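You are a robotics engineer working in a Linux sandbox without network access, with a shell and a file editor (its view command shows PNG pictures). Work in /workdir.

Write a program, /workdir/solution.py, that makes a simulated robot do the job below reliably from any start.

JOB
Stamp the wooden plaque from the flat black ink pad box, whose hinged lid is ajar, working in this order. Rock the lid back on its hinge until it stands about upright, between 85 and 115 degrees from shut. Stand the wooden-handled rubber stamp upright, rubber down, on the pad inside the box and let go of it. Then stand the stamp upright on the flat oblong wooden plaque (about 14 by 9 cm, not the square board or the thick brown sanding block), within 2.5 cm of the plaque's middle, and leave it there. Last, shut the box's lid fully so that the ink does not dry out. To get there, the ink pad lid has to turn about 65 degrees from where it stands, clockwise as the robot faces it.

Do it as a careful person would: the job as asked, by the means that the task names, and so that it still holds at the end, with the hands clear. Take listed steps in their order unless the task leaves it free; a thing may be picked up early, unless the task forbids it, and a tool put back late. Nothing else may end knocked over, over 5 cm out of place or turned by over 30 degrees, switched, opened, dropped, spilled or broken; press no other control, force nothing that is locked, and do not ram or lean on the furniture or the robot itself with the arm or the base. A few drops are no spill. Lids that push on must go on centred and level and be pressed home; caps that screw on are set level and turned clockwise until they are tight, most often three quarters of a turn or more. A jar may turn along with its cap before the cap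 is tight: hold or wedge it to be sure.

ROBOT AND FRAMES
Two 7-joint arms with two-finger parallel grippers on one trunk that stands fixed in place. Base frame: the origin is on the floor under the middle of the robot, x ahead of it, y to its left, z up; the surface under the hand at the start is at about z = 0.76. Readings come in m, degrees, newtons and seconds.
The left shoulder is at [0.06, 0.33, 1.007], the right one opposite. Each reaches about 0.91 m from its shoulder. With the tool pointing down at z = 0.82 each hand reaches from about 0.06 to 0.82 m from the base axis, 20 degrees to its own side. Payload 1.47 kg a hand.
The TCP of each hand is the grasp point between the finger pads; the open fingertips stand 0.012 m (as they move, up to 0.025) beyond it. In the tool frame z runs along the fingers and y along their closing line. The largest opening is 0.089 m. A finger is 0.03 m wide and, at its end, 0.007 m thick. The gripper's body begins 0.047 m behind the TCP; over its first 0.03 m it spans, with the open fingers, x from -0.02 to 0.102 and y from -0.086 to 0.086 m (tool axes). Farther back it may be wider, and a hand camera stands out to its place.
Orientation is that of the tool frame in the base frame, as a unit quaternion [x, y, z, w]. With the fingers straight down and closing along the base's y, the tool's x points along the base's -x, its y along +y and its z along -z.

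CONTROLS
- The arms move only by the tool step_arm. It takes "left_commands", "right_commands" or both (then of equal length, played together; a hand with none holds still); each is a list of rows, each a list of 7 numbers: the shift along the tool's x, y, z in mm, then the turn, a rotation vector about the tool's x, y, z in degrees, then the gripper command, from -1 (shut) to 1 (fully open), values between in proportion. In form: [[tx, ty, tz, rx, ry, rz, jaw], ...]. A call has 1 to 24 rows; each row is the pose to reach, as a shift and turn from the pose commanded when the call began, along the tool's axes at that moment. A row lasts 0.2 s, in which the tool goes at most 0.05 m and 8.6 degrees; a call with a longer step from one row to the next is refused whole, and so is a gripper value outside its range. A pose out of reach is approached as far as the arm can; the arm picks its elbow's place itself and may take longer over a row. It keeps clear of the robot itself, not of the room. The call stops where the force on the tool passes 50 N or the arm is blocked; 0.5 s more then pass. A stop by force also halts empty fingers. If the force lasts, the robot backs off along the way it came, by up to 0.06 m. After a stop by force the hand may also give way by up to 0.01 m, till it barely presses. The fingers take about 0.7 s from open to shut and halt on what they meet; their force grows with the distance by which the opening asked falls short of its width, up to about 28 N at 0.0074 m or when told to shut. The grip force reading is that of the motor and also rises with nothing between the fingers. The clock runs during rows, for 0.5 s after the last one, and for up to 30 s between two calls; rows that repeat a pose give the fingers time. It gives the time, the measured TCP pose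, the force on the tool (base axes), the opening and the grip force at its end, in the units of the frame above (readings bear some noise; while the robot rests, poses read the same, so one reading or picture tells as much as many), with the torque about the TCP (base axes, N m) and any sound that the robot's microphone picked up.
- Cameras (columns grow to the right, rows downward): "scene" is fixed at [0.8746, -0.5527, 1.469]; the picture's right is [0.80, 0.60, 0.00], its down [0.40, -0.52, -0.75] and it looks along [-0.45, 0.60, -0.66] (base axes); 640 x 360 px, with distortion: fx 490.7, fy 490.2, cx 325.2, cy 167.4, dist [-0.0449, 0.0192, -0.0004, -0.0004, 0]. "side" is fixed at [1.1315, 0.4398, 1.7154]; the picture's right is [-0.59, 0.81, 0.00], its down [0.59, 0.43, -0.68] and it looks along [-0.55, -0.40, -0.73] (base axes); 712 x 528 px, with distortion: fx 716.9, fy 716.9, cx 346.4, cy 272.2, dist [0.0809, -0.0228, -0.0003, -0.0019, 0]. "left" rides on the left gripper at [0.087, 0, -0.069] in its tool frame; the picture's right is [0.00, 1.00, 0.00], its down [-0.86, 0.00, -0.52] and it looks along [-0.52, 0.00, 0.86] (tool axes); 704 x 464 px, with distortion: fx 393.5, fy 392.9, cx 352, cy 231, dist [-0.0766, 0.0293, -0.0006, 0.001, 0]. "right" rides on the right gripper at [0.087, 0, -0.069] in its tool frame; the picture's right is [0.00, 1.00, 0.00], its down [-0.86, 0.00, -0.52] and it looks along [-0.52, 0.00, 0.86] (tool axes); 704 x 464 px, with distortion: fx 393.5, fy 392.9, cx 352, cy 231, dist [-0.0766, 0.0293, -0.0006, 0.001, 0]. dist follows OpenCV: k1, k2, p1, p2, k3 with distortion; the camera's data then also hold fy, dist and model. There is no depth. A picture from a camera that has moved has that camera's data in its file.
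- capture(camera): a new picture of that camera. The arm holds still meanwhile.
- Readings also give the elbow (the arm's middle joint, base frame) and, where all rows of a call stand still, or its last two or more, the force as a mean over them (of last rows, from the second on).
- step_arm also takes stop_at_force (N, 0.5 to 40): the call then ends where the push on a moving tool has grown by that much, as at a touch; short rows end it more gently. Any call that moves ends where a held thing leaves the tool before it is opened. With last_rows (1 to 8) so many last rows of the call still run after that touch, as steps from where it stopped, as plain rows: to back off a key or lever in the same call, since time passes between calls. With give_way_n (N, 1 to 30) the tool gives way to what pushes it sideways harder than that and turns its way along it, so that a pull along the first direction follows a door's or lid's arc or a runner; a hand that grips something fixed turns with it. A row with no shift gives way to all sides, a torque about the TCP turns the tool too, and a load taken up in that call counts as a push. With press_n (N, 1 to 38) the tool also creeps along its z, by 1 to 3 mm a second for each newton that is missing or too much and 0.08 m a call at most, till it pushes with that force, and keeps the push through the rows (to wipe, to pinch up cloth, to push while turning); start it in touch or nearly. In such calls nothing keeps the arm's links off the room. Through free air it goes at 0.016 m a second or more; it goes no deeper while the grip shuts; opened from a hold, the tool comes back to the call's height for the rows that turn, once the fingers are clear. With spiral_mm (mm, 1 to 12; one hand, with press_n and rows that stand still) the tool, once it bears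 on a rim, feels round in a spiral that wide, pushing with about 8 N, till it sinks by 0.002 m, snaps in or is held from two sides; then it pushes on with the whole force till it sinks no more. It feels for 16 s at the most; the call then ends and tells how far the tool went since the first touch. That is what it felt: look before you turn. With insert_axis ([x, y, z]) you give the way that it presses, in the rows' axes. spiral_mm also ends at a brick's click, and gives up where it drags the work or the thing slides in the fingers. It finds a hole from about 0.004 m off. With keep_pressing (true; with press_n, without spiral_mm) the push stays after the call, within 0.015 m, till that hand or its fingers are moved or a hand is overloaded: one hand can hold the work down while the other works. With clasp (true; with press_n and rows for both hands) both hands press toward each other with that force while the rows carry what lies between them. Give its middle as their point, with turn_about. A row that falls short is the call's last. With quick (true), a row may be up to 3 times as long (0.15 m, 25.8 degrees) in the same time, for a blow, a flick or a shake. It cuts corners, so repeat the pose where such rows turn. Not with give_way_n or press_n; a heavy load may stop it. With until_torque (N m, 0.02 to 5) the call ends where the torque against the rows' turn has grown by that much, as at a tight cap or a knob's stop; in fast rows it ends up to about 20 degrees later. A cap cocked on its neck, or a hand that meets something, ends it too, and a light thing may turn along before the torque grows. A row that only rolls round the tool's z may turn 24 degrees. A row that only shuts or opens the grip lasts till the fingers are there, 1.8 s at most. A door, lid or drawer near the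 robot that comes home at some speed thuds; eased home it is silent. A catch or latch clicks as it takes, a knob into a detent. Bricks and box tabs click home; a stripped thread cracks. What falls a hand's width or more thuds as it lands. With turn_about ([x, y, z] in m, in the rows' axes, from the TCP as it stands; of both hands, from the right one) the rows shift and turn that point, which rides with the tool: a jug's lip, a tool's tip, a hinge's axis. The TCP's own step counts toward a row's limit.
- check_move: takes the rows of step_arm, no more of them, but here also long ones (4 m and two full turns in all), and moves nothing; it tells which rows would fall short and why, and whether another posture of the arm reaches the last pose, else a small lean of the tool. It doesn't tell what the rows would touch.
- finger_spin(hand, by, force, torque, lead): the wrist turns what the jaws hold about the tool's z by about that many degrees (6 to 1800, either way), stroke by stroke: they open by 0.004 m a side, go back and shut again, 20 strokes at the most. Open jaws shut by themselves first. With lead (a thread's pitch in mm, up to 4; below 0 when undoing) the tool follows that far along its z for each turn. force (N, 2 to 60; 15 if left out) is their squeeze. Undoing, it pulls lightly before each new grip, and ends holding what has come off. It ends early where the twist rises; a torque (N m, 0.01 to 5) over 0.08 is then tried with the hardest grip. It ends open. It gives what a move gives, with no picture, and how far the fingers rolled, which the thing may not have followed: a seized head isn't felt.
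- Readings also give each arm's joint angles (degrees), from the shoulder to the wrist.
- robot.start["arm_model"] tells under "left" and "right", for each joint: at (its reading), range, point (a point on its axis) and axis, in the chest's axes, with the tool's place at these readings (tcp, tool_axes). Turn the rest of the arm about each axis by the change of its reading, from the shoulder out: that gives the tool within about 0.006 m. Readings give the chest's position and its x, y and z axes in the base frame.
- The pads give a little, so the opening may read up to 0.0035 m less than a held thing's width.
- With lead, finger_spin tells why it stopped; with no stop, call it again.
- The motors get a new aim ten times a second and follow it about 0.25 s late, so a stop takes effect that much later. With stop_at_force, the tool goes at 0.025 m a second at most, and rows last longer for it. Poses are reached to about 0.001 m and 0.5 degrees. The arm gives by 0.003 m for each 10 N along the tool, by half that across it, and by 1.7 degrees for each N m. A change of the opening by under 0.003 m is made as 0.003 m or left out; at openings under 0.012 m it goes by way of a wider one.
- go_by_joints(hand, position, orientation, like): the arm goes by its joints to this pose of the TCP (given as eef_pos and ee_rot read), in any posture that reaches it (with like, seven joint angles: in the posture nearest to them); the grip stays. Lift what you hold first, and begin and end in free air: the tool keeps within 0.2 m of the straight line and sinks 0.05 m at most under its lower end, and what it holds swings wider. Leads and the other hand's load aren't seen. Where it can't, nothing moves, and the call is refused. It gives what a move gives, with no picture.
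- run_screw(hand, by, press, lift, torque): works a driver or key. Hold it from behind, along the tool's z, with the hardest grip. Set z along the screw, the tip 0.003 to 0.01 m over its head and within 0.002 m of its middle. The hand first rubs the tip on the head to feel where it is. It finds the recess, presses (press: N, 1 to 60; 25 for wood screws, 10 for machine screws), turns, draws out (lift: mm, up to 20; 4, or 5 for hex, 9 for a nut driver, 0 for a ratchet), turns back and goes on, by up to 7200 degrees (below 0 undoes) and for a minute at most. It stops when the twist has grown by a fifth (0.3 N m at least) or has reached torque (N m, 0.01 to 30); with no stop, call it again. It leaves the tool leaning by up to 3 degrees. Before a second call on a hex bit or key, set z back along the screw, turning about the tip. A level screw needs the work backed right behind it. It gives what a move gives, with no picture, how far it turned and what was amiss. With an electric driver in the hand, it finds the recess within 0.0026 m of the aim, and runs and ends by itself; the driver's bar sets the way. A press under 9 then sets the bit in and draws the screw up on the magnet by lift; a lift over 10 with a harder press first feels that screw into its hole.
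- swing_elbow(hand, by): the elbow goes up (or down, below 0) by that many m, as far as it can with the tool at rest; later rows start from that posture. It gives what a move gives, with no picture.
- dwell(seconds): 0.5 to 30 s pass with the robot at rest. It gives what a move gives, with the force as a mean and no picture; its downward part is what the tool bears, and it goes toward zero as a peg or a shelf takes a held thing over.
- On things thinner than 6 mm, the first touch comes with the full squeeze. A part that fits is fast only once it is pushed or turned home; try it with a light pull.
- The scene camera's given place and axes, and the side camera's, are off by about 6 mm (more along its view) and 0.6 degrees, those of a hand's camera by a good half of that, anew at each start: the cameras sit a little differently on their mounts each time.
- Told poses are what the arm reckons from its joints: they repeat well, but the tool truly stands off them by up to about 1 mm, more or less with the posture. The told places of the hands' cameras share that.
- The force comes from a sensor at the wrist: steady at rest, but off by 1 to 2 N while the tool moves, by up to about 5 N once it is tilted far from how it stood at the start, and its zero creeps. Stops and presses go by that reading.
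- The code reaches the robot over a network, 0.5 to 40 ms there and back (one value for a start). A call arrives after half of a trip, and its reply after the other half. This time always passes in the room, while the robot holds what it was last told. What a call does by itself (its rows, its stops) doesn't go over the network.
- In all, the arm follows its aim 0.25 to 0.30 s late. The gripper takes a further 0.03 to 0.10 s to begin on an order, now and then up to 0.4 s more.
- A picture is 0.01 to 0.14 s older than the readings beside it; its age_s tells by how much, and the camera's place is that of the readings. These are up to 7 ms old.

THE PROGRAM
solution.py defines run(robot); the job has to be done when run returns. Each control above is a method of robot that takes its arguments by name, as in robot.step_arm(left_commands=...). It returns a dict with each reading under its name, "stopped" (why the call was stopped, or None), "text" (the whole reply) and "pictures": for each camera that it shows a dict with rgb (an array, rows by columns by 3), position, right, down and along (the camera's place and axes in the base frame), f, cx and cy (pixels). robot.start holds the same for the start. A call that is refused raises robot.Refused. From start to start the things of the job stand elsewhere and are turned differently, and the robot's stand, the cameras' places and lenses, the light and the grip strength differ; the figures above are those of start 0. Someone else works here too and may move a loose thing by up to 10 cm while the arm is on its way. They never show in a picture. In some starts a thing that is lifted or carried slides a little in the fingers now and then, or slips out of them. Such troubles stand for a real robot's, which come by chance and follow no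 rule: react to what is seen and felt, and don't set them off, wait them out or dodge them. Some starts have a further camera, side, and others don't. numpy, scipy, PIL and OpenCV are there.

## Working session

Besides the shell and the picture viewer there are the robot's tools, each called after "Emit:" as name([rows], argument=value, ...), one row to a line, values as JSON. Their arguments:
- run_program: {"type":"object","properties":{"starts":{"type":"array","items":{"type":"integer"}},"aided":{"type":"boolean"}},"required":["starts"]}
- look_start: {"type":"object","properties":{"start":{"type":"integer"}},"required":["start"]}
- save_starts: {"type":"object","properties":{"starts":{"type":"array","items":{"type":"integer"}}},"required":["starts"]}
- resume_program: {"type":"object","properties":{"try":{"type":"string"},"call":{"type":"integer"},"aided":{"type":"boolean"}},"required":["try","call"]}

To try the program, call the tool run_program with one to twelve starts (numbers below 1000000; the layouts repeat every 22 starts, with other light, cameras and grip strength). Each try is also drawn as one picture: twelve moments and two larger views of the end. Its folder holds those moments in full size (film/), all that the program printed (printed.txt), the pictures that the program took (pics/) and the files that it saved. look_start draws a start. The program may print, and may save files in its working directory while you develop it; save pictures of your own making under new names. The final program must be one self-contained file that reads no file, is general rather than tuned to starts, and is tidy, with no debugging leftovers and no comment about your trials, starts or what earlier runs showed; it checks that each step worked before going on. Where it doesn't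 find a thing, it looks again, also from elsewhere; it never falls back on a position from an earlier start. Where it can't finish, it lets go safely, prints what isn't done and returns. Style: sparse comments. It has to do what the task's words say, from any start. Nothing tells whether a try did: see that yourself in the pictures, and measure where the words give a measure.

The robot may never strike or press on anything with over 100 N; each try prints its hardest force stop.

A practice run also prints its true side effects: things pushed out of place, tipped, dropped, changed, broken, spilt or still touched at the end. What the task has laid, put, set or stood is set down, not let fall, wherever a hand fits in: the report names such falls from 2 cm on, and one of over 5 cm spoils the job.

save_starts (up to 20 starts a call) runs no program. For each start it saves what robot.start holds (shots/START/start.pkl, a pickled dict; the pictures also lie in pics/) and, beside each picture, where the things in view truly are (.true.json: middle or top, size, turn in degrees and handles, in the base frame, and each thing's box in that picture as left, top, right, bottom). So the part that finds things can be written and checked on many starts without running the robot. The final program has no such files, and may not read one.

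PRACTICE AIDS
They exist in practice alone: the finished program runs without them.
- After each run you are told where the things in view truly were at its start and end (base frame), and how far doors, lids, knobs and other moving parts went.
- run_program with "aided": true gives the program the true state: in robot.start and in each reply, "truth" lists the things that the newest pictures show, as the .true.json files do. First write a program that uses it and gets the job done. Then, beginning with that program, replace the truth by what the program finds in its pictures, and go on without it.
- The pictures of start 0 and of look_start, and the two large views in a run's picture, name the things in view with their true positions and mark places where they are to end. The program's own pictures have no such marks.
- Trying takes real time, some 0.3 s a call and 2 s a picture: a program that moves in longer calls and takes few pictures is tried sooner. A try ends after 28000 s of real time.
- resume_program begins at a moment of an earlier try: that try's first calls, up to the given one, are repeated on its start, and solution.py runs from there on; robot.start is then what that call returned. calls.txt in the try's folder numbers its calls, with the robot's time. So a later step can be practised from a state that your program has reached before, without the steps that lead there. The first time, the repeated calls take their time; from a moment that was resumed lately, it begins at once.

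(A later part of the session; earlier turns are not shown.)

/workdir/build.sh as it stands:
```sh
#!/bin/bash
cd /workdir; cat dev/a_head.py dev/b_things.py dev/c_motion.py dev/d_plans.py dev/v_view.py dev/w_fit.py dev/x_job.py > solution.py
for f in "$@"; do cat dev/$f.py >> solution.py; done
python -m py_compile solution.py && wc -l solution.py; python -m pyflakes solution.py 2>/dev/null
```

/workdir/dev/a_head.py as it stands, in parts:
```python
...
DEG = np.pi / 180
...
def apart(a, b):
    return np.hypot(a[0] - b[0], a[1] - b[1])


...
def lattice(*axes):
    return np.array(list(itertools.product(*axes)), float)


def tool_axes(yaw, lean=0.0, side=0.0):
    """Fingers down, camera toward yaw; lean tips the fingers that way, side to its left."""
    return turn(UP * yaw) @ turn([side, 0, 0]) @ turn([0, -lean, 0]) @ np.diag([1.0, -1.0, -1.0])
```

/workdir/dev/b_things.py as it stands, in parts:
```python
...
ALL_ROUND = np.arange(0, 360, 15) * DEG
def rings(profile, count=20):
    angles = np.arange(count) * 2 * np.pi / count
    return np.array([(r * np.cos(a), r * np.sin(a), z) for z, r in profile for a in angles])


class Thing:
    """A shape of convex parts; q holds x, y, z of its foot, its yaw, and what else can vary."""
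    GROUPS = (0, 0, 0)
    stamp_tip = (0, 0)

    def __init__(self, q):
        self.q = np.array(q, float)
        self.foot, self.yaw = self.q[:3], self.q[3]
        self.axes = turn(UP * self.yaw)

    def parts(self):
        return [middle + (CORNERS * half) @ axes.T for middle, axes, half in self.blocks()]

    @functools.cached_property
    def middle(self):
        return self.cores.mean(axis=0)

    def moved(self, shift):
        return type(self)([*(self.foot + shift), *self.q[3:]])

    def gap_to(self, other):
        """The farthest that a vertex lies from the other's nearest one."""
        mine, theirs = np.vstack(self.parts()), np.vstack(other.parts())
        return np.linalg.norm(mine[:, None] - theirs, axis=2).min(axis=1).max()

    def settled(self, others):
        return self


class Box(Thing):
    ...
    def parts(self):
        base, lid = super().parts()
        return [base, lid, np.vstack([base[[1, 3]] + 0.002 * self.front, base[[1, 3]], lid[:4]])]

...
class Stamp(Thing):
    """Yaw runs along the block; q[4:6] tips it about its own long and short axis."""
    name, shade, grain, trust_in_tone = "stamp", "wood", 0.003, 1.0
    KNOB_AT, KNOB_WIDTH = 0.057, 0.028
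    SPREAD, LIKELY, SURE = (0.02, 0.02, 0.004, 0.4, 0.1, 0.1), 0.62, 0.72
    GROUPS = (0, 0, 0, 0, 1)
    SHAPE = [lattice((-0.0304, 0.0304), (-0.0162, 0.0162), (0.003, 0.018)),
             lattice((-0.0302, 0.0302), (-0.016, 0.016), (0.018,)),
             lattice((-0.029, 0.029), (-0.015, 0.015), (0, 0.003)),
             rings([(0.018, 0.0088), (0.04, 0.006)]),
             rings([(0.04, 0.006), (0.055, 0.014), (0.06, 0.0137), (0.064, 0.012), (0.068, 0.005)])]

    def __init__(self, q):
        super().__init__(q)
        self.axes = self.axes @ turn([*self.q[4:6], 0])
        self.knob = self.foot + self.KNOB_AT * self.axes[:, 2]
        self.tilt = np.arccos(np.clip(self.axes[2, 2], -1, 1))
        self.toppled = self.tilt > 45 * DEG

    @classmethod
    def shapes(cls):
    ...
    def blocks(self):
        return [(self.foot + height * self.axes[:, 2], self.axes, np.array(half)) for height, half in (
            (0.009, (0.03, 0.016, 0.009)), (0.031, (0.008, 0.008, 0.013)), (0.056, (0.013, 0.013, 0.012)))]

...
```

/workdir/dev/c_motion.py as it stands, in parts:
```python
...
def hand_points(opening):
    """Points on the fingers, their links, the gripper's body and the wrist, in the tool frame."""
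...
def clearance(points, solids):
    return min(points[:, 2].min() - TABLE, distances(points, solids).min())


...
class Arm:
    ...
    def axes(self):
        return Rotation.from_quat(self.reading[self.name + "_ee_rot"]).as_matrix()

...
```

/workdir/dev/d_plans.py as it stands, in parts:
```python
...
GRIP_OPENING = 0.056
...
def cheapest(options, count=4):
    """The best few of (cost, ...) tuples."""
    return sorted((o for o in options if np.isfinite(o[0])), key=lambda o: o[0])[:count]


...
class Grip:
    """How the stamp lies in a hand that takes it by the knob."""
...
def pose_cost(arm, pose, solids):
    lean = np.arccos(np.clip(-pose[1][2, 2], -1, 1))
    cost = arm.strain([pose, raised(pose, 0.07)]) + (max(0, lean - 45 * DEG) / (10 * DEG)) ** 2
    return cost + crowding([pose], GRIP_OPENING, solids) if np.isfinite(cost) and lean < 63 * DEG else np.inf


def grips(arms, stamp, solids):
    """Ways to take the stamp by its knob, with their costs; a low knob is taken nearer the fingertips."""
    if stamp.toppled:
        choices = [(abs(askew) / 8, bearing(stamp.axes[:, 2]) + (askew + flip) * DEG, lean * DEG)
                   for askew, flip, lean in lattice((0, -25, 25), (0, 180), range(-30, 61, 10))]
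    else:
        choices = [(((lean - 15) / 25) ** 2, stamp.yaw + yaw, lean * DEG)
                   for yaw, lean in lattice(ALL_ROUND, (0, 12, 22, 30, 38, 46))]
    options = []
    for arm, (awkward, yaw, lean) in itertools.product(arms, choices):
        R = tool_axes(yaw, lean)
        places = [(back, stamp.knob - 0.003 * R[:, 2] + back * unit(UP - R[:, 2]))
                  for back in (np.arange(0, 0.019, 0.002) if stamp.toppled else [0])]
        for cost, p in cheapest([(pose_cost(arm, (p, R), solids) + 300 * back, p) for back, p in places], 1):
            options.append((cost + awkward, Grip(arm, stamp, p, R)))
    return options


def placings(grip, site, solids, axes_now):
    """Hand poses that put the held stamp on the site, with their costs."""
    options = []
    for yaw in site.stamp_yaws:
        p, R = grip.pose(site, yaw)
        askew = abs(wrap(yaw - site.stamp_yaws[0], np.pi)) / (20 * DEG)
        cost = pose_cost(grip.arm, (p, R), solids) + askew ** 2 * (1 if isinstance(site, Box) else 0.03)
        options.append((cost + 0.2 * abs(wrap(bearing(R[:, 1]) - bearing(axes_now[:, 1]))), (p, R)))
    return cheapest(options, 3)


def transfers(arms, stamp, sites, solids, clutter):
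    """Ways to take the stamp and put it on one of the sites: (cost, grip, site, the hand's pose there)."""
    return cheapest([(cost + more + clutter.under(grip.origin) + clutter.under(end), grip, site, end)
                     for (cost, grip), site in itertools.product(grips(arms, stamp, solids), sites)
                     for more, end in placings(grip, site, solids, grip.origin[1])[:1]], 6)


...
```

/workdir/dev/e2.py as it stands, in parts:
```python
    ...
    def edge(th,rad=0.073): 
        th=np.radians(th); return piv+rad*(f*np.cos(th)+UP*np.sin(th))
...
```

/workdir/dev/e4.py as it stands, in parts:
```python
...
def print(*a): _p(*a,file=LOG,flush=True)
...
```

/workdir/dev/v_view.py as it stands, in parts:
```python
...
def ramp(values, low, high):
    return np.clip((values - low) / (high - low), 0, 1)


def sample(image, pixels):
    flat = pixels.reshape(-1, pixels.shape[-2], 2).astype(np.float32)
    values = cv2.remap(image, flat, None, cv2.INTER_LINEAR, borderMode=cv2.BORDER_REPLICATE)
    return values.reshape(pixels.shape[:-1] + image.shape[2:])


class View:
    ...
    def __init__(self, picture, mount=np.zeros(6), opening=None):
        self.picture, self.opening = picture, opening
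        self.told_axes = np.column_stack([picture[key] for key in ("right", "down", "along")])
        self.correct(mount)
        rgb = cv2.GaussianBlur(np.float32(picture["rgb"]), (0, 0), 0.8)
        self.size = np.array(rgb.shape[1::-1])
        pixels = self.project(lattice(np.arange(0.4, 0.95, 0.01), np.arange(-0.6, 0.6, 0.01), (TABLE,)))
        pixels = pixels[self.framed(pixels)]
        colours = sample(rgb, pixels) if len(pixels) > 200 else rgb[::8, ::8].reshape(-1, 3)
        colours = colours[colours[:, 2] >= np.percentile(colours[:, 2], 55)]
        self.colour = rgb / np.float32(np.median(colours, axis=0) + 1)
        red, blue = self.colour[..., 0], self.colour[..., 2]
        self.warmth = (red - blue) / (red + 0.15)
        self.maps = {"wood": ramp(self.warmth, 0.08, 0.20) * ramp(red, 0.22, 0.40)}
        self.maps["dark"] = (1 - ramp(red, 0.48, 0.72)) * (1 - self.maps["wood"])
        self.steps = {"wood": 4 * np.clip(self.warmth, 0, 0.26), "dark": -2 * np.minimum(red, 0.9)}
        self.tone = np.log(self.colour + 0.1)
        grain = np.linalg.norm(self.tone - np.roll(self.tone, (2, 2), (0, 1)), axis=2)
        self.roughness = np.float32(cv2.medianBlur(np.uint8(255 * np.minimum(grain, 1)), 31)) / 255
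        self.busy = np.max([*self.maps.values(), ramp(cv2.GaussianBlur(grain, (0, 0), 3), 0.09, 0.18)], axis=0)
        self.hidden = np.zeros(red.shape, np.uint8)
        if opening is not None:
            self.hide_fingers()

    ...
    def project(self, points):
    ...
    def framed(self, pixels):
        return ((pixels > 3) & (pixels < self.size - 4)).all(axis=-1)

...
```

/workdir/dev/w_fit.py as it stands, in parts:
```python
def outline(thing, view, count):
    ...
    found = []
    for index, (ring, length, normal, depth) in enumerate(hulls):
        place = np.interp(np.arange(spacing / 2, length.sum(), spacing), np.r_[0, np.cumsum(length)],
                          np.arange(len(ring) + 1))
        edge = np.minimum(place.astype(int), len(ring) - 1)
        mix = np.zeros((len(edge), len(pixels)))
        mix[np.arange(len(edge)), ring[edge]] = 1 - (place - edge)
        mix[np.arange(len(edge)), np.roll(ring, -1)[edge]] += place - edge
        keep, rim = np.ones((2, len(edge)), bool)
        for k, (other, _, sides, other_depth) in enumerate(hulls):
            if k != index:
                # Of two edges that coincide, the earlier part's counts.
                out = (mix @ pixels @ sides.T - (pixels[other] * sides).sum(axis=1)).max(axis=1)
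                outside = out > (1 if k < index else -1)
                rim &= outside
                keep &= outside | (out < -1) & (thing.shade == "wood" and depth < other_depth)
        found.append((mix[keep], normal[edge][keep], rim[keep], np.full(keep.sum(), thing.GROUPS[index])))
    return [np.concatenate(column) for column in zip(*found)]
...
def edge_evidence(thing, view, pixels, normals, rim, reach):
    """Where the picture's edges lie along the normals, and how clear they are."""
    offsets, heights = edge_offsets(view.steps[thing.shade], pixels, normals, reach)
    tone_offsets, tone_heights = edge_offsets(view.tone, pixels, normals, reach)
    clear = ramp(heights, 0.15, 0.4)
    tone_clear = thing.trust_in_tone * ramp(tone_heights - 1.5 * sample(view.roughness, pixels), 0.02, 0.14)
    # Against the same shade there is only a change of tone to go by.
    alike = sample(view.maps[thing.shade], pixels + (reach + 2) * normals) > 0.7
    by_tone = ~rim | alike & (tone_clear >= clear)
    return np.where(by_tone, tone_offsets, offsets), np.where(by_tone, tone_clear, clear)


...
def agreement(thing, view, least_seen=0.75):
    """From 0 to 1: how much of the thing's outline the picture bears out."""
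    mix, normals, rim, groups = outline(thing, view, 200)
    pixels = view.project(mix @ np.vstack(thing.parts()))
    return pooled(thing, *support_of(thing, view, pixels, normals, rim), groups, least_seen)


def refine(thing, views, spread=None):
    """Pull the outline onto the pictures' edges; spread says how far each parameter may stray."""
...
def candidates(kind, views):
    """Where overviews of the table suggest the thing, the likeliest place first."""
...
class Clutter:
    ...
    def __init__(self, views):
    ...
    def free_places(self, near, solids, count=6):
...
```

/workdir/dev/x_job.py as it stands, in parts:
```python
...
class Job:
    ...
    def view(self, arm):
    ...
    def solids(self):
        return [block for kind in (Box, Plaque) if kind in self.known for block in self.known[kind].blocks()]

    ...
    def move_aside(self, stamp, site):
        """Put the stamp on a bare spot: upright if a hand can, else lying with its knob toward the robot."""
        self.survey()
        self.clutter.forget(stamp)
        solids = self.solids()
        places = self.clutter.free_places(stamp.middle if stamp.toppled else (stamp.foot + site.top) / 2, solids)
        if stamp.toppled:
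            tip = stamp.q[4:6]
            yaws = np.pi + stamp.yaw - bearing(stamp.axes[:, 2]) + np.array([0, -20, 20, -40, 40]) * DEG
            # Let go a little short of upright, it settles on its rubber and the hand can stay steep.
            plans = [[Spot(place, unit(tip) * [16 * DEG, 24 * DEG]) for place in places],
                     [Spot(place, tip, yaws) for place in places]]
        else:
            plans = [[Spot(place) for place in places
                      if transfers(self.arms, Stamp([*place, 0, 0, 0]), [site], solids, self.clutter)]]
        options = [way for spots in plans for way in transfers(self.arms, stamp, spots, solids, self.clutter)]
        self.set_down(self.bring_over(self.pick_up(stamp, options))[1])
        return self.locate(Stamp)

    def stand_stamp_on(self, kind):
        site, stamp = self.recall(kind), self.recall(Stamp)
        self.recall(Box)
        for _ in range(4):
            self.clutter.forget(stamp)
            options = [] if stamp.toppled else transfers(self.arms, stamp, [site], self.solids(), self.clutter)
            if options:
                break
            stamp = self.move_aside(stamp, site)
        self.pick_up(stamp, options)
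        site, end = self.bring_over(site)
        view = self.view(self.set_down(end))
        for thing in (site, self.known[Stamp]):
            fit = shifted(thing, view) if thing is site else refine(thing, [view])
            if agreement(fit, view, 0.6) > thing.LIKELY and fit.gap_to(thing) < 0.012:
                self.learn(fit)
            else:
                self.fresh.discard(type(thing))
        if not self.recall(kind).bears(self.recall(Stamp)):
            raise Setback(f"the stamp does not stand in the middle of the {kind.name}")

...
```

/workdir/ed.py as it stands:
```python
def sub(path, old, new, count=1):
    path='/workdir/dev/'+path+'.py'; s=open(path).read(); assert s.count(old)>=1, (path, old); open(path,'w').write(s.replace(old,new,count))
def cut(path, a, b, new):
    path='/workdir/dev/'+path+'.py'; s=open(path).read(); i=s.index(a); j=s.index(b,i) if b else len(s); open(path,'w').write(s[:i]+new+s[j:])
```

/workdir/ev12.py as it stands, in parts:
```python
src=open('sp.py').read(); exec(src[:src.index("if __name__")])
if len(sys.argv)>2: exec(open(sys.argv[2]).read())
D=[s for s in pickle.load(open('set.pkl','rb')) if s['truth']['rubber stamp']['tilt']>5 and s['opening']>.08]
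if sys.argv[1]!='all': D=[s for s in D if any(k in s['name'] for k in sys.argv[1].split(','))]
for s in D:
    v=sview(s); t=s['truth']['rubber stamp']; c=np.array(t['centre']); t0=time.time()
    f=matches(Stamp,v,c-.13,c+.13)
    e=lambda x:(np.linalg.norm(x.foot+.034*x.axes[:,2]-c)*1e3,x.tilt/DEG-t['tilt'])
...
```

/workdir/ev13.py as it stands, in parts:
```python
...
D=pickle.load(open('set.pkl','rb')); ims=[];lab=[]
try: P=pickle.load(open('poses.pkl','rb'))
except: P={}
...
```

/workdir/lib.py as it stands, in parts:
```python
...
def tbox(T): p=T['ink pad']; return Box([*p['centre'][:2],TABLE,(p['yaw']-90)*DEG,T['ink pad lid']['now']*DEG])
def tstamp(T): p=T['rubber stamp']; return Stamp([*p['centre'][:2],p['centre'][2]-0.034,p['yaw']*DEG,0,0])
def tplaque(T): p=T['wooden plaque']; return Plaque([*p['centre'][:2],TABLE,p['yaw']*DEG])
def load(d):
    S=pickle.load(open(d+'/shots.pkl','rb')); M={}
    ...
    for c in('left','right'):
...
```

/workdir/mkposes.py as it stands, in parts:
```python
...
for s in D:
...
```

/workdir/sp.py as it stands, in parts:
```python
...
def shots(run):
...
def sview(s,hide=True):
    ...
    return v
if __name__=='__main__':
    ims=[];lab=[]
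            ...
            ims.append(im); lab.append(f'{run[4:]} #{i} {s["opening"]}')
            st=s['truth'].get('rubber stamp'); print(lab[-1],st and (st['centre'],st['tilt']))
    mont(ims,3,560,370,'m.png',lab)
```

View /workdir/m.png

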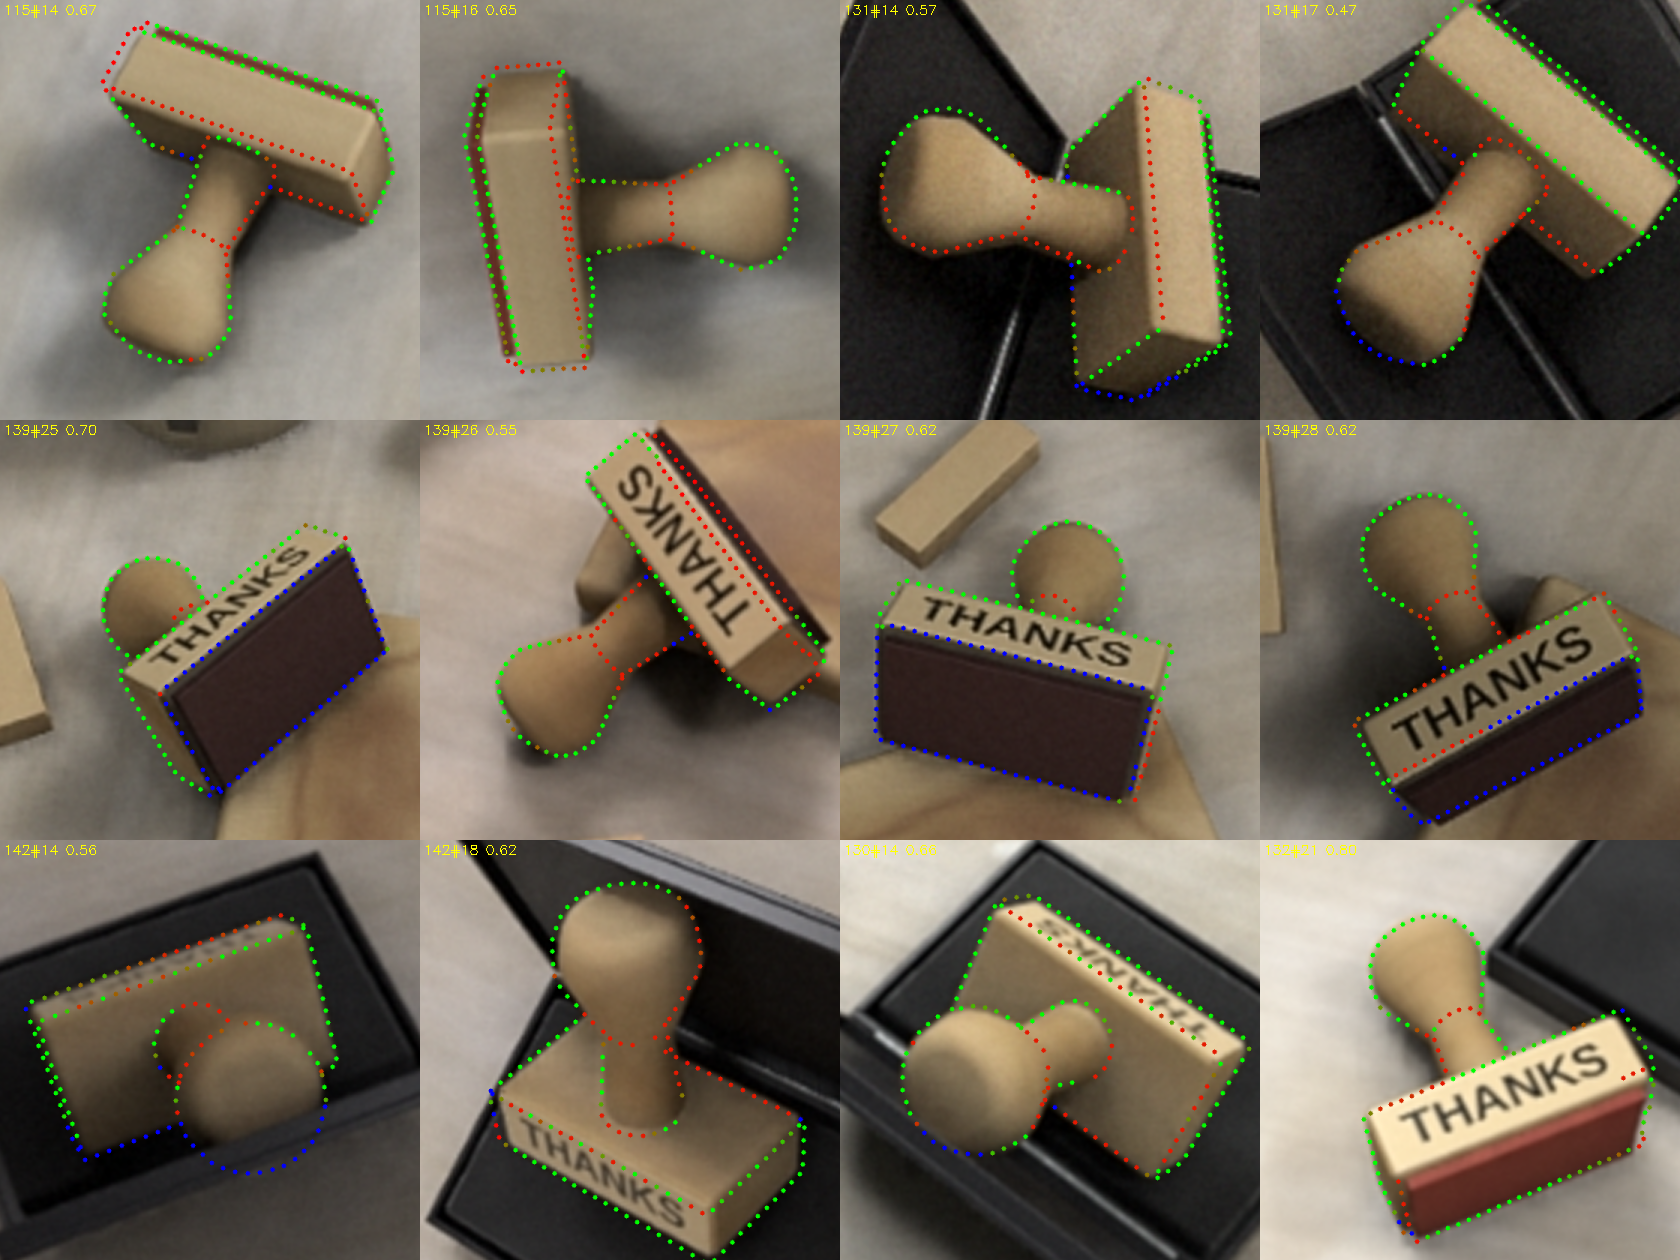

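```bash
cd /workdir && python - <<'EOF'
src=open('sp.py').read(); exec(src[:src.index("if __name__")])
D=pickle.load(open('set.pkl','rb')); P=pickle.load(open('poses.pkl','rb'))
for s in D:
    if s['truth']['rubber stamp']['tilt']<80: continue
    v=sview(s); f=Stamp(P[s['name']])
    if (v.place-f.foot)@f.axes[:,2]<-0.06:
        px=v.project(f.foot+lattice(np.linspace(-.02,.02,9),(-.008,0,.008),(0,))@f.axes.T); print(s['name'],'rubber',sample(v.colour,px).mean(0),sample(v.maps['wood'],px).mean())
import collections
for s in D[::14]:
    v=sview(s); b=tbox(s['truth']); px=v.project(b.top+lattice(np.linspace(-.025,.025,19),np.linspace(-.045,.045,19),(0,))@b.axes.T); px=px[v.framed(px)]
    if len(px)>100:
        c=sample(v.colour,px); c=c[c[:,0]<.3]
        if len(c)>30: r=(c[:,0]-c[:,1])/(c[:,0]+.1); print(s['name'],'pad',c.mean(0),np.percentile(r,[50,90,98]))
EOF
```

```text
011_132#20 rubber [0.37 0.18 0.15] 0.80059576
011_132#21 rubber [0.38 0.18 0.15] 0.84674025
011_132#22 rubber [0.39 0.2  0.17] 0.84293336
011_139#24 rubber [0.29 0.21 0.2 ] 0.32929343
011_139#25 rubber [0.28 0.2  0.2 ] 0.2938645
011_139#27 rubber [0.28 0.2  0.19] 0.3487789
011_139#28 rubber [0.24 0.17 0.16] 0.097042166
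009_10#17 pad [0.14 0.14 0.15] [-0.03 -0.01  0.07]
009_15#19 pad [0.15 0.15 0.14] [-0.01  0.11  0.18]
010_115#14 pad [0.23 0.24 0.26] [-0.03 -0.02 -0.02]
010_118#12 pad [0.18 0.19 0.2 ] [-0.02 -0.01  0.  ]
010_119#20 pad [0.16 0.16 0.17] [-0.02  0.05  0.11]
010_123#18 pad [0.16 0.16 0.16] [-0.02  0.05  0.12]
010_127#15 pad [0.2  0.21 0.23] [-0.03 -0.02 -0.01]
011_130#18 pad [0.16 0.17 0.17] [-0.02  0.03  0.09]
011_131#17 pad [0.16 0.16 0.17] [-0.01  0.03  0.1 ]
011_133#26 pad [0.16 0.16 0.17] [-0.02 -0.01  0.  ]
011_136#19 pad [0.15 0.14 0.14] [0.02 0.06 0.09]
011_142#19 pad [0.16 0.16 0.17] [-0.01  0.02  0.17]
```

```bash
cd /workdir && cat > ev14.py <<'EOF'
# agreement and pose error of fits started at the truth
src=open('sp.py').read(); exec(src[:src.index("if __name__")])
D=pickle.load(open('set.pkl','rb')); P=pickle.load(open('poses.pkl','rb'))
D=[s for i,s in enumerate(D) if s['truth']['rubber stamp']['tilt']>5 or i%3==0]
R={}
for s in D:
    v=sview(s); T=s['truth']; t=T['rubber stamp']; c=np.array(t['centre']); f=refine(Stamp(P[s['name']]),[v])
    k=('odd' if t['tilt']>5 else 'pad' if apart(c,T['ink pad']['centre'])<.03 else 'plaque' if c[2]>.8 else 'table')+('' if s['opening']>.08 else '-near')
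    d=(f.foot+.034*f.axes[:,2]-c)*1e3
    R.setdefault(k,[]).append([agreement(f,v,.75 if s['opening']>.08 else .4),np.hypot(*d[:2]),d[2],abs(f.tilt/DEG-t['tilt'])])
    for nm,th in (('box',tbox(T)),('plq',tplaque(T))):
        if v.framed(v.project(np.vstack(th.parts()))).all() and np.linalg.norm(th.foot-v.place)<.4 and s['opening']>.08:
            g=refine(th,[v]); R.setdefault(nm,[]).append([agreement(g,v),apart(g.foot,th.foot)*1e3,0,abs(g.q[-1]-th.q[-1])/DEG])
for k in sorted(R):
    a=np.array(R[k]); print('%-11s n%3d agree mean %.2f p10 %.2f min %.2f | xy %.1f/%.1f z %.1f+-%.1f ang %.1f/%.1f'%(k,len(a),a[:,0].mean(),np.percentile(a[:,0],10),a[:,0].min(),a[:,1].mean(),a[:,1].max(),a[:,2].mean(),a[:,2].std(),a[:,3].mean(),a[:,3].max()))
EOF
python ev14.py; python - <<'EOF'
from ed import *
sub('v_view','''        red, blue = self.colour[..., 0], self.colour[..., 2]
''','''        red, green, blue = self.colour.transpose(2, 0, 1)
''')
sub('v_view','''        self.maps = {"wood": ramp(self.warmth, 0.08, 0.20) * ramp(red, 0.22, 0.40)}
''','''        rubber = ramp((red - green) / (red + 0.1), 0.10, 0.17) * ramp(red, 0.12, 0.20)
        self.maps = {"wood": np.maximum(ramp(self.warmth, 0.08, 0.20) * ramp(red, 0.22, 0.40), rubber)}
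''')
sub('w_fit','''    # Against the same shade there is only a change of tone to go by.
    alike = sample(view.maps[thing.shade], pixels + (reach + 2) * normals) > 0.7
''','''    # Against the same shade, or against black, the change of tone is what shows the edge.
    beyond = pixels + (reach + 2) * normals
    alike = (sample(view.maps[thing.shade], beyond) > 0.7) | (sample(view.maps["dark"], beyond) > 0.7)
''')
sub('w_fit','''        keep, rim = np.ones((2, len(edge)), bool)
''','''        rim = np.ones(len(edge), bool)
        keep = mix[:, thing.SEAMS].sum(axis=1) < 0.99
''')
sub('b_things','''    GROUPS = (0, 0, 0)
''','''    GROUPS, SEAMS = (0, 0, 0), []
''')
sub('b_things','''(0.068, 0.005)])]
''','''(0.068, 0.005)])]
    SEAMS = np.flatnonzero(np.vstack(SHAPE)[:, 2] == 0.04)
''')
EOF
python ev14.py
```

```text
box         n 30 agree mean 0.87 p10 0.76 min 0.45 | xy 1.9/4.3 z 0.0+-0.0 ang 0.6/2.0
odd         n 34 agree mean 0.64 p10 0.53 min 0.45 | xy 2.2/4.0 z 1.4+-2.6 ang 1.7/6.9
odd-near    n  9 agree mean 0.72 p10 0.64 min 0.60 | xy 2.0/4.4 z -1.5+-2.0 ang 3.7/9.5
pad         n  4 agree mean 0.84 p10 0.80 min 0.78 | xy 1.3/3.0 z 2.1+-1.9 ang 0.8/1.1
pad-near    n 21 agree mean 0.88 p10 0.81 min 0.80 | xy 0.8/2.1 z 3.5+-1.0 ang 0.7/1.3
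plaque      n 21 agree mean 0.72 p10 0.65 min 0.61 | xy 2.7/5.8 z -1.9+-0.8 ang 0.8/2.6
plaque-near n  4 agree mean 0.75 p10 0.69 min 0.67 | xy 1.4/1.8 z -2.0+-1.5 ang 0.5/1.1
plq         n 29 agree mean 0.89 p10 0.78 min 0.73 | xy 2.4/5.1 z 0.0+-0.0 ang 0.2/0.5
table       n 22 agree mean 0.84 p10 0.79 min 0.78 | xy 3.1/5.2 z -2.6+-1.6 ang 1.1/1.7
table-near  n 17 agree mean 0.82 p10 0.72 min 0.69 | xy 0.9/2.2 z -0.1+-1.1 ang 0.8/1.8
box         n 30 agree mean 0.87 p10 0.76 min 0.45 | xy 1.9/4.3 z 0.0+-0.0 ang 0.6/2.0
odd         n 34 agree mean 0.75 p10 0.63 min 0.43 | xy 2.1/3.8 z 0.1+-1.7 ang 1.5/6.0
odd-near    n  9 agree mean 0.80 p10 0.74 min 0.70 | xy 2.3/5.1 z -1.7+-2.1 ang 3.4/9.4
pad         n  4 agree mean 0.89 p10 0.86 min 0.86 | xy 1.2/2.1 z -0.2+-1.2 ang 0.7/1.0
pad-near    n 21 agree mean 0.88 p10 0.83 min 0.79 | xy 1.2/2.7 z -0.1+-0.6 ang 0.5/1.1
plaque      n 21 agree mean 0.74 p10 0.66 min 0.63 | xy 2.7/5.8 z -1.8+-0.8 ang 0.9/2.7
plaque-near n  4 agree mean 0.80 p10 0.77 min 0.75 | xy 1.4/1.6 z -1.8+-1.4 ang 0.6/1.1
plq         n 29 agree mean 0.88 p10 0.78 min 0.73 | xy 2.4/5.1 z 0.0+-0.0 ang 0.2/0.5
table       n 22 agree mean 0.85 p10 0.82 min 0.82 | xy 3.2/5.1 z -2.8+-1.4 ang 1.0/1.6
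table-near  n 17 agree mean 0.83 p10 0.75 min 0.67 | xy 1.1/2.4 z -1.0+-1.3 ang 0.9/1.9
```

```bash
cd /workdir && cat > opt.py <<'EOF'
src=open('sp.py').read(); exec(src[:src.index("if __name__")])
D=pickle.load(open('set.pkl','rb')); P=pickle.load(open('poses.pkl','rb'))
D=[s for i,s in enumerate(D) if s['opening']>.08 and (s['truth']['rubber stamp']['tilt']>5 and i%4!=0 or i%9==0)]
V=[]
for s in D:
    v=sview(s); v.colour=v.warmth=v.busy=None; V.append(v)
Q=[Stamp(P[s['name']]) for s in D]; print(len(V))
p=dict(a=30,b=16,z0=3.5,z1=19.5,c=1,ra=28.8,rb=14.8,n0=8.8,n1=6,zs=40,k0z=54.5,k0=13.7,k1z=60,k1=13.7,k2z=65,k2=11.5,k3z=68,k3=5)
def setp(p):
    g=type('o',(),{k:v/1000 for k,v in p.items()})
    rect=lambda z:np.vstack([lattice((-g.a,g.a),(g.c-g.b,g.b-g.c),z),lattice((g.c-g.a,g.a-g.c),(-g.b,g.b),z)])
    Stamp.SHAPE=[rect((g.z0,g.z1)),rect((g.z1,))*[.993,.988,1],lattice((-g.ra,g.ra),(-g.rb,g.rb),(0,g.z0)),rings([(g.z1,g.n0),(g.zs,g.n1)]),rings([(g.zs,g.n1),(g.k0z,g.k0),(g.k1z,g.k1),(g.k2z,g.k2),(g.k3z,g.k3)])]
    Stamp.SEAMS=np.flatnonzero(np.vstack(Stamp.SHAPE)[:,2]==g.zs)
def score(p):
    setp(p); return np.mean([agreement(q,v) for q,v in zip(Q,V)])
for it,st in enumerate((.6,.5,.4,.3,.2)):
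    setp(p); Q=[refine(Stamp(P[s['name']]),[v],(.004,.004,.0003,.05,.01,.01)) for s,v in zip(D,V)]; best=score(p); print(it,round(best,3),flush=True)
    for k in p:
        for d in (st,-st):
            d*=2 if 'z' in k and k not in('z0','z1') else 1
            q=dict(p); q[k]=round(q[k]+d,2)
            if q['c']<0.1: continue
            sc=score(q)
            if sc>best: best,p=sc,q; break
    print(round(best,3),p,flush=True)
EOF
time python opt.py
```

```text
36
0 0.795
0.819 {'a': 30, 'b': 16, 'z0': 3.5, 'z1': 20.1, 'c': 1, 'ra': 28.2, 'rb': 14.8, 'n0': 9.4, 'n1': 6.6, 'zs': 38.8, 'k0z': 55.7, 'k0': 13.7, 'k1z': 61.2, 'k1': 13.7, 'k2z': 66.2, 'k2': 10.9, 'k3z': 68, 'k3': 5}
1 0.818
0.827 {'a': 30, 'b': 15.5, 'z0': 3.0, 'z1': 20.1, 'c': 1.5, 'ra': 28.2, 'rb': 14.3, 'n0': 8.9, 'n1': 6.6, 'zs': 38.8, 'k0z': 56.7, 'k0': 13.7, 'k1z': 61.2, 'k1': 13.7, 'k2z': 66.2, 'k2': 10.9, 'k3z': 68, 'k3': 5}
2 0.83
0.831 {'a': 29.6, 'b': 15.5, 'z0': 3.0, 'z1': 20.1, 'c': 1.5, 'ra': 28.2, 'rb': 14.3, 'n0': 8.9, 'n1': 6.6, 'zs': 38.8, 'k0z': 56.7, 'k0': 13.7, 'k1z': 61.2, 'k1': 13.7, 'k2z': 66.2, 'k2': 10.5, 'k3z': 68, 'k3': 5.4}
3 0.833
0.842 {'a': 29.9, 'b': 15.5, 'z0': 3.3, 'z1': 20.1, 'c': 1.5, 'ra': 27.9, 'rb': 14.3, 'n0': 8.9, 'n1': 6.6, 'zs': 38.8, 'k0z': 57.3, 'k0': 13.7, 'k1z': 61.2, 'k1': 13.4, 'k2z': 66.8, 'k2': 10.2, 'k3z': 67.4, 'k3': 5.4}
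4 0.837
0.842 {'a': 29.9, 'b': 15.5, 'z0': 3.3, 'z1': 20.3, 'c': 1.3, 'ra': 27.9, 'rb': 14.3, 'n0': 8.9, 'n1': 6.6, 'zs': 38.8, 'k0z': 57.3, 'k0': 13.7, 'k1z': 61.6, 'k1': 13.4, 'k2z': 66.8, 'k2': 10.2, 'k3z': 67.4, 'k3': 5.6}
real	0m13.362s
user	0m13.170s
sys	0m0.305s
```

```bash
cd /workdir && python - <<'EOF'
from ed import *
cut('b_things','    SHAPE = [lattice((-0.0304','    def __init__(self, q):\n        super().__init__(q)\n        self.axes = self.axes @','''    SHAPE = [slab(0.0299, 0.0156, (0.0033, 0.0202)), slab(0.0297, 0.0154, (0.0202,)), slab(0.028, 0.0143, (0, 0.0033)),
             rings([(0.0202, 0.0089), (0.039, 0.0066)]),
             rings([(0.039, 0.0066), (0.057, 0.0137), (0.0615, 0.0134), (0.0667, 0.0102), (0.0676, 0.0055)])]
    SEAMS = np.flatnonzero(np.vstack(SHAPE)[:, 2] == 0.039)

''')
sub('b_things','class Thing:','''def slab(x, y, heights, bevel=0.0013):
    return np.vstack([lattice((-x, x), (bevel - y, y - bevel), heights),
                      lattice((bevel - x, x - bevel), (-y, y), heights)])


class Thing:''')
sub('b_things','KNOB_AT, KNOB_WIDTH = 0.057, 0.028','KNOB_AT, KNOB_WIDTH = 0.058, 0.027')
sub('b_things','(0.009, (0.03, 0.016, 0.009)), (0.031, (0.008, 0.008, 0.013))','(0.01, (0.03, 0.016, 0.01)), (0.032, (0.008, 0.008, 0.012))')
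EOF
python mkposes.py; python ev14.py; python ev12.py all
```

```text
box         n 30 agree mean 0.87 p10 0.76 min 0.45 | xy 1.9/4.3 z 0.0+-0.0 ang 0.6/2.0
odd         n 34 agree mean 0.85 p10 0.78 min 0.45 | xy 1.6/3.5 z 0.7+-1.4 ang 0.8/4.7
odd-near    n  9 agree mean 0.88 p10 0.82 min 0.77 | xy 1.3/2.0 z 0.4+-1.1 ang 0.6/1.1
pad         n  4 agree mean 0.91 p10 0.90 min 0.90 | xy 2.2/2.9 z 2.6+-1.5 ang 1.0/1.6
pad-near    n 21 agree mean 0.87 p10 0.82 min 0.78 | xy 0.9/1.9 z 1.8+-0.6 ang 0.5/1.3
plaque      n 21 agree mean 0.76 p10 0.68 min 0.65 | xy 2.0/3.6 z 0.5+-1.0 ang 0.9/2.6
plaque-near n  4 agree mean 0.79 p10 0.76 min 0.75 | xy 0.8/1.6 z -0.1+-1.3 ang 0.5/1.2
plq         n 29 agree mean 0.88 p10 0.78 min 0.73 | xy 2.4/5.1 z 0.0+-0.0 ang 0.2/0.5
table       n 22 agree mean 0.88 p10 0.84 min 0.82 | xy 1.8/3.4 z -0.4+-1.3 ang 0.9/1.8
table-near  n 17 agree mean 0.84 p10 0.80 min 0.71 | xy 0.8/1.6 z 0.4+-0.9 ang 0.6/1.8
010_115#14 93 rank 0 0.92 3mm 1 | bad 0.64 1s
010_115#15 93 rank 0 0.94 2mm -1 | bad 0.68 1s
010_115#16 93 rank 0 0.90 2mm 1 | bad 0.68 1s
010_115#17 93 rank 0 0.90 3mm -3 | bad 0.68 1s
010_115#25 93 rank 0 0.85 2mm 1 | bad 0.58 1s
010_127#13 93 rank 0 0.92 4mm -1 | bad 0.66 3s
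010_127#14 93 rank 0 0.93 4mm -0 | bad 0.67 3s
010_127#15 93 rank 0 0.90 2mm -0 | bad 0.67 2s
011_130#13 51 rank 0 0.88 3mm -0 | bad 0.69 3s
011_130#14 51 rank 0 0.77 3mm 1 | bad 0.46 2s
011_130#15 51 rank 0 0.85 2mm -2 | bad 0.53 1s
011_131#13 54 rank 0 0.90 2mm 0 | bad 0.57 3s
011_131#14 54 rank 0 0.88 1mm 1 | bad 0.48 3s
011_131#15 54 rank 0 0.88 3mm 1 | bad 0.47 3s
011_131#16 54 rank 0 0.97 1mm -0 | bad 0.62 3s
011_131#17 54 rank 0 0.76 4mm -0 | bad 0.60 2s
011_132#20 93 rank 0 0.91 2mm 0 | bad 0.61 2s
011_132#21 93 rank 0 0.90 2mm 0 | bad 0.68 2s
011_132#22 93 rank 0 0.94 2mm 0 | bad 0.66 2s
011_134#14 93 rank 0 0.93 2mm 1 | bad 0.66 2s
011_134#15 93 rank 0 0.91 2mm 1 | bad 0.63 2s
011_139#24 114 rank 0 0.93 3mm 1 | bad 0.51 7s
011_139#25 114 rank 0 0.93 3mm 1 | bad 0.61 7s
011_139#26 114 rank 0 0.88 2mm 0 | bad 0.60 6s
011_139#27 114 rank 0 0.95 2mm 1 | bad 0.69 7s
011_139#28 114 rank 0 0.93 2mm -0 | bad 0.70 6s
011_142#13 47 rank 0 0.85 3mm -0 | bad 0.60 2s
011_142#14 47 rank 1 0.42 2mm -5 | bad 0.55 2s
011_142#15 47 rank 0 0.57 3mm 2 | bad 0.44 1s
011_142#17 34 rank 0 0.80 2mm 1 | bad 0.53 2s
011_142#18 34 rank 0 0.59 5mm -8 | bad 0.53 2s
011_142#19 34 rank 0 0.78 1mm -1 | bad 0.62 3s
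011_142#20 34 rank 0 0.61 1mm 6 | bad 0.00 1s
011_142#21 34 rank 0 0.79 2mm 1 | bad 0.49 2s
```

```bash
cd /workdir && python - <<'EOF'
from ed import *
cut('d_plans','def grips(','def placings','''def grips(arms, stamp, solids):
    """Ways to take the stamp by its knob, with their costs; off the pads' middle where room is short."""
    upright = stamp.tilt < 10 * DEG
    offsets = sorted(lattice((0, -0.004, 0.004, -0.0075, 0.0075), (0,), np.arange(0, 0.018, 0.0025)), key=np.linalg.norm)
    fingers = hand_points(GRIP_OPENING)
    fingers = fingers[fingers[:, 2] > -0.03]
    options = []
    for yaw, lean in lattice(stamp.yaw + ALL_ROUND, (0, 12, 22, 30, 38, 46) if upright else range(-30, 61, 10)):
        R = tool_axes(yaw, lean * DEG)
        askew = np.arcsin(min(1, abs(R[:, 1] @ stamp.axes[:, 2]))) / DEG
        if askew > 31:
            continue
        for offset in offsets:
            p = stamp.knob - R @ (offset + [0, 0, 0.003])
            if clearance(p + fingers @ R.T, solids) > 0.0035:
                cost = askew / 10 + 200 * np.linalg.norm(offset) + upright * ((lean - 15) / 25) ** 2
                options += [(cost + pose_cost(arm, (p, R), solids), Grip(arm, stamp, p, R)) for arm in arms]
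                break
    return cheapest(options, len(options))


''')
sub('b_things','''        self.toppled = self.tilt > 45 * DEG
''','')
sub('b_things','0.1, 0.1), 0.62, 0.72','0.1, 0.1), 0.63, 0.74')
sub('x_job','''        places = self.clutter.free_places(stamp.middle if stamp.toppled else (stamp.foot + site.top) / 2, solids)
        if stamp.toppled:
''','''        tipped = stamp.tilt > 25 * DEG
        places = self.clutter.free_places(stamp.middle if tipped else (stamp.foot + site.top) / 2, solids)
        if tipped:
''')
sub('x_job','''            options = [] if stamp.toppled else transfers(self.arms, stamp, [site], self.solids(), self.clutter)
            if options:
''','''            options = transfers(self.arms, stamp, [site], self.solids(), self.clutter)
            if options and stamp.tilt < 60 * DEG:
''')
EOF
cat > ev15.py <<'EOF'
# rank of the right candidate in the first overviews
src=open('sp.py').read(); exec(src[:src.index("if __name__")])
if len(sys.argv)>2: exec(open(sys.argv[2]).read())
for run in sorted(sum([glob.glob('runs/'+g) for g in sys.argv[1].split(',')],[])):
    S=shots(run[5:]); n=4 if S[3]['cam']=='side' else 3; V=[sview(s) for s in S[:n]]; T=S[n-1]['truth']; out=[]
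    for kind,th in ((Box,tbox(T)),(Stamp,tstamp(T)),(Plaque,tplaque(T))):
        t0=time.time(); c=candidates(kind,V); r=[i for i,x in enumerate(c) if apart(x.middle,th.middle)<.04]
        out.append('%s %s %.0fs'%(kind.__name__,r[0] if r else 'NONE',time.time()-t0))
    print(run[5:],n,*out,flush=True)
EOF
python ev15.py '011_start13[0-4]' & python ev15.py '010_start12[1-4]'; wait
```

```text
010_start121 4 Box 0 23s Stamp 0 55s Plaque 0 2s
010_start122 4 Box 0 25s Stamp 0 57s Plaque 0 2s
010_start123 4 Box 0 21s Stamp 0 57s Plaque 0 2s
010_start124 4 Box 0 22s Stamp 0 47s Plaque 0 1sTraceback (most recent call last):
  File "/workdir/ev15.py", line 6, in <module>
    for kind,th in ((Box,tbox(T)),(Stamp,tstamp(T)),(Plaque,tplaque(T))):
                                                            ~~~~~~~^^^
  File "<string>", line 10, in tplaque
KeyError: 'wooden plaque'
```

```bash
cd /workdir && ./build.sh z_trace z_topple
```

```text
1411 solution.py
```

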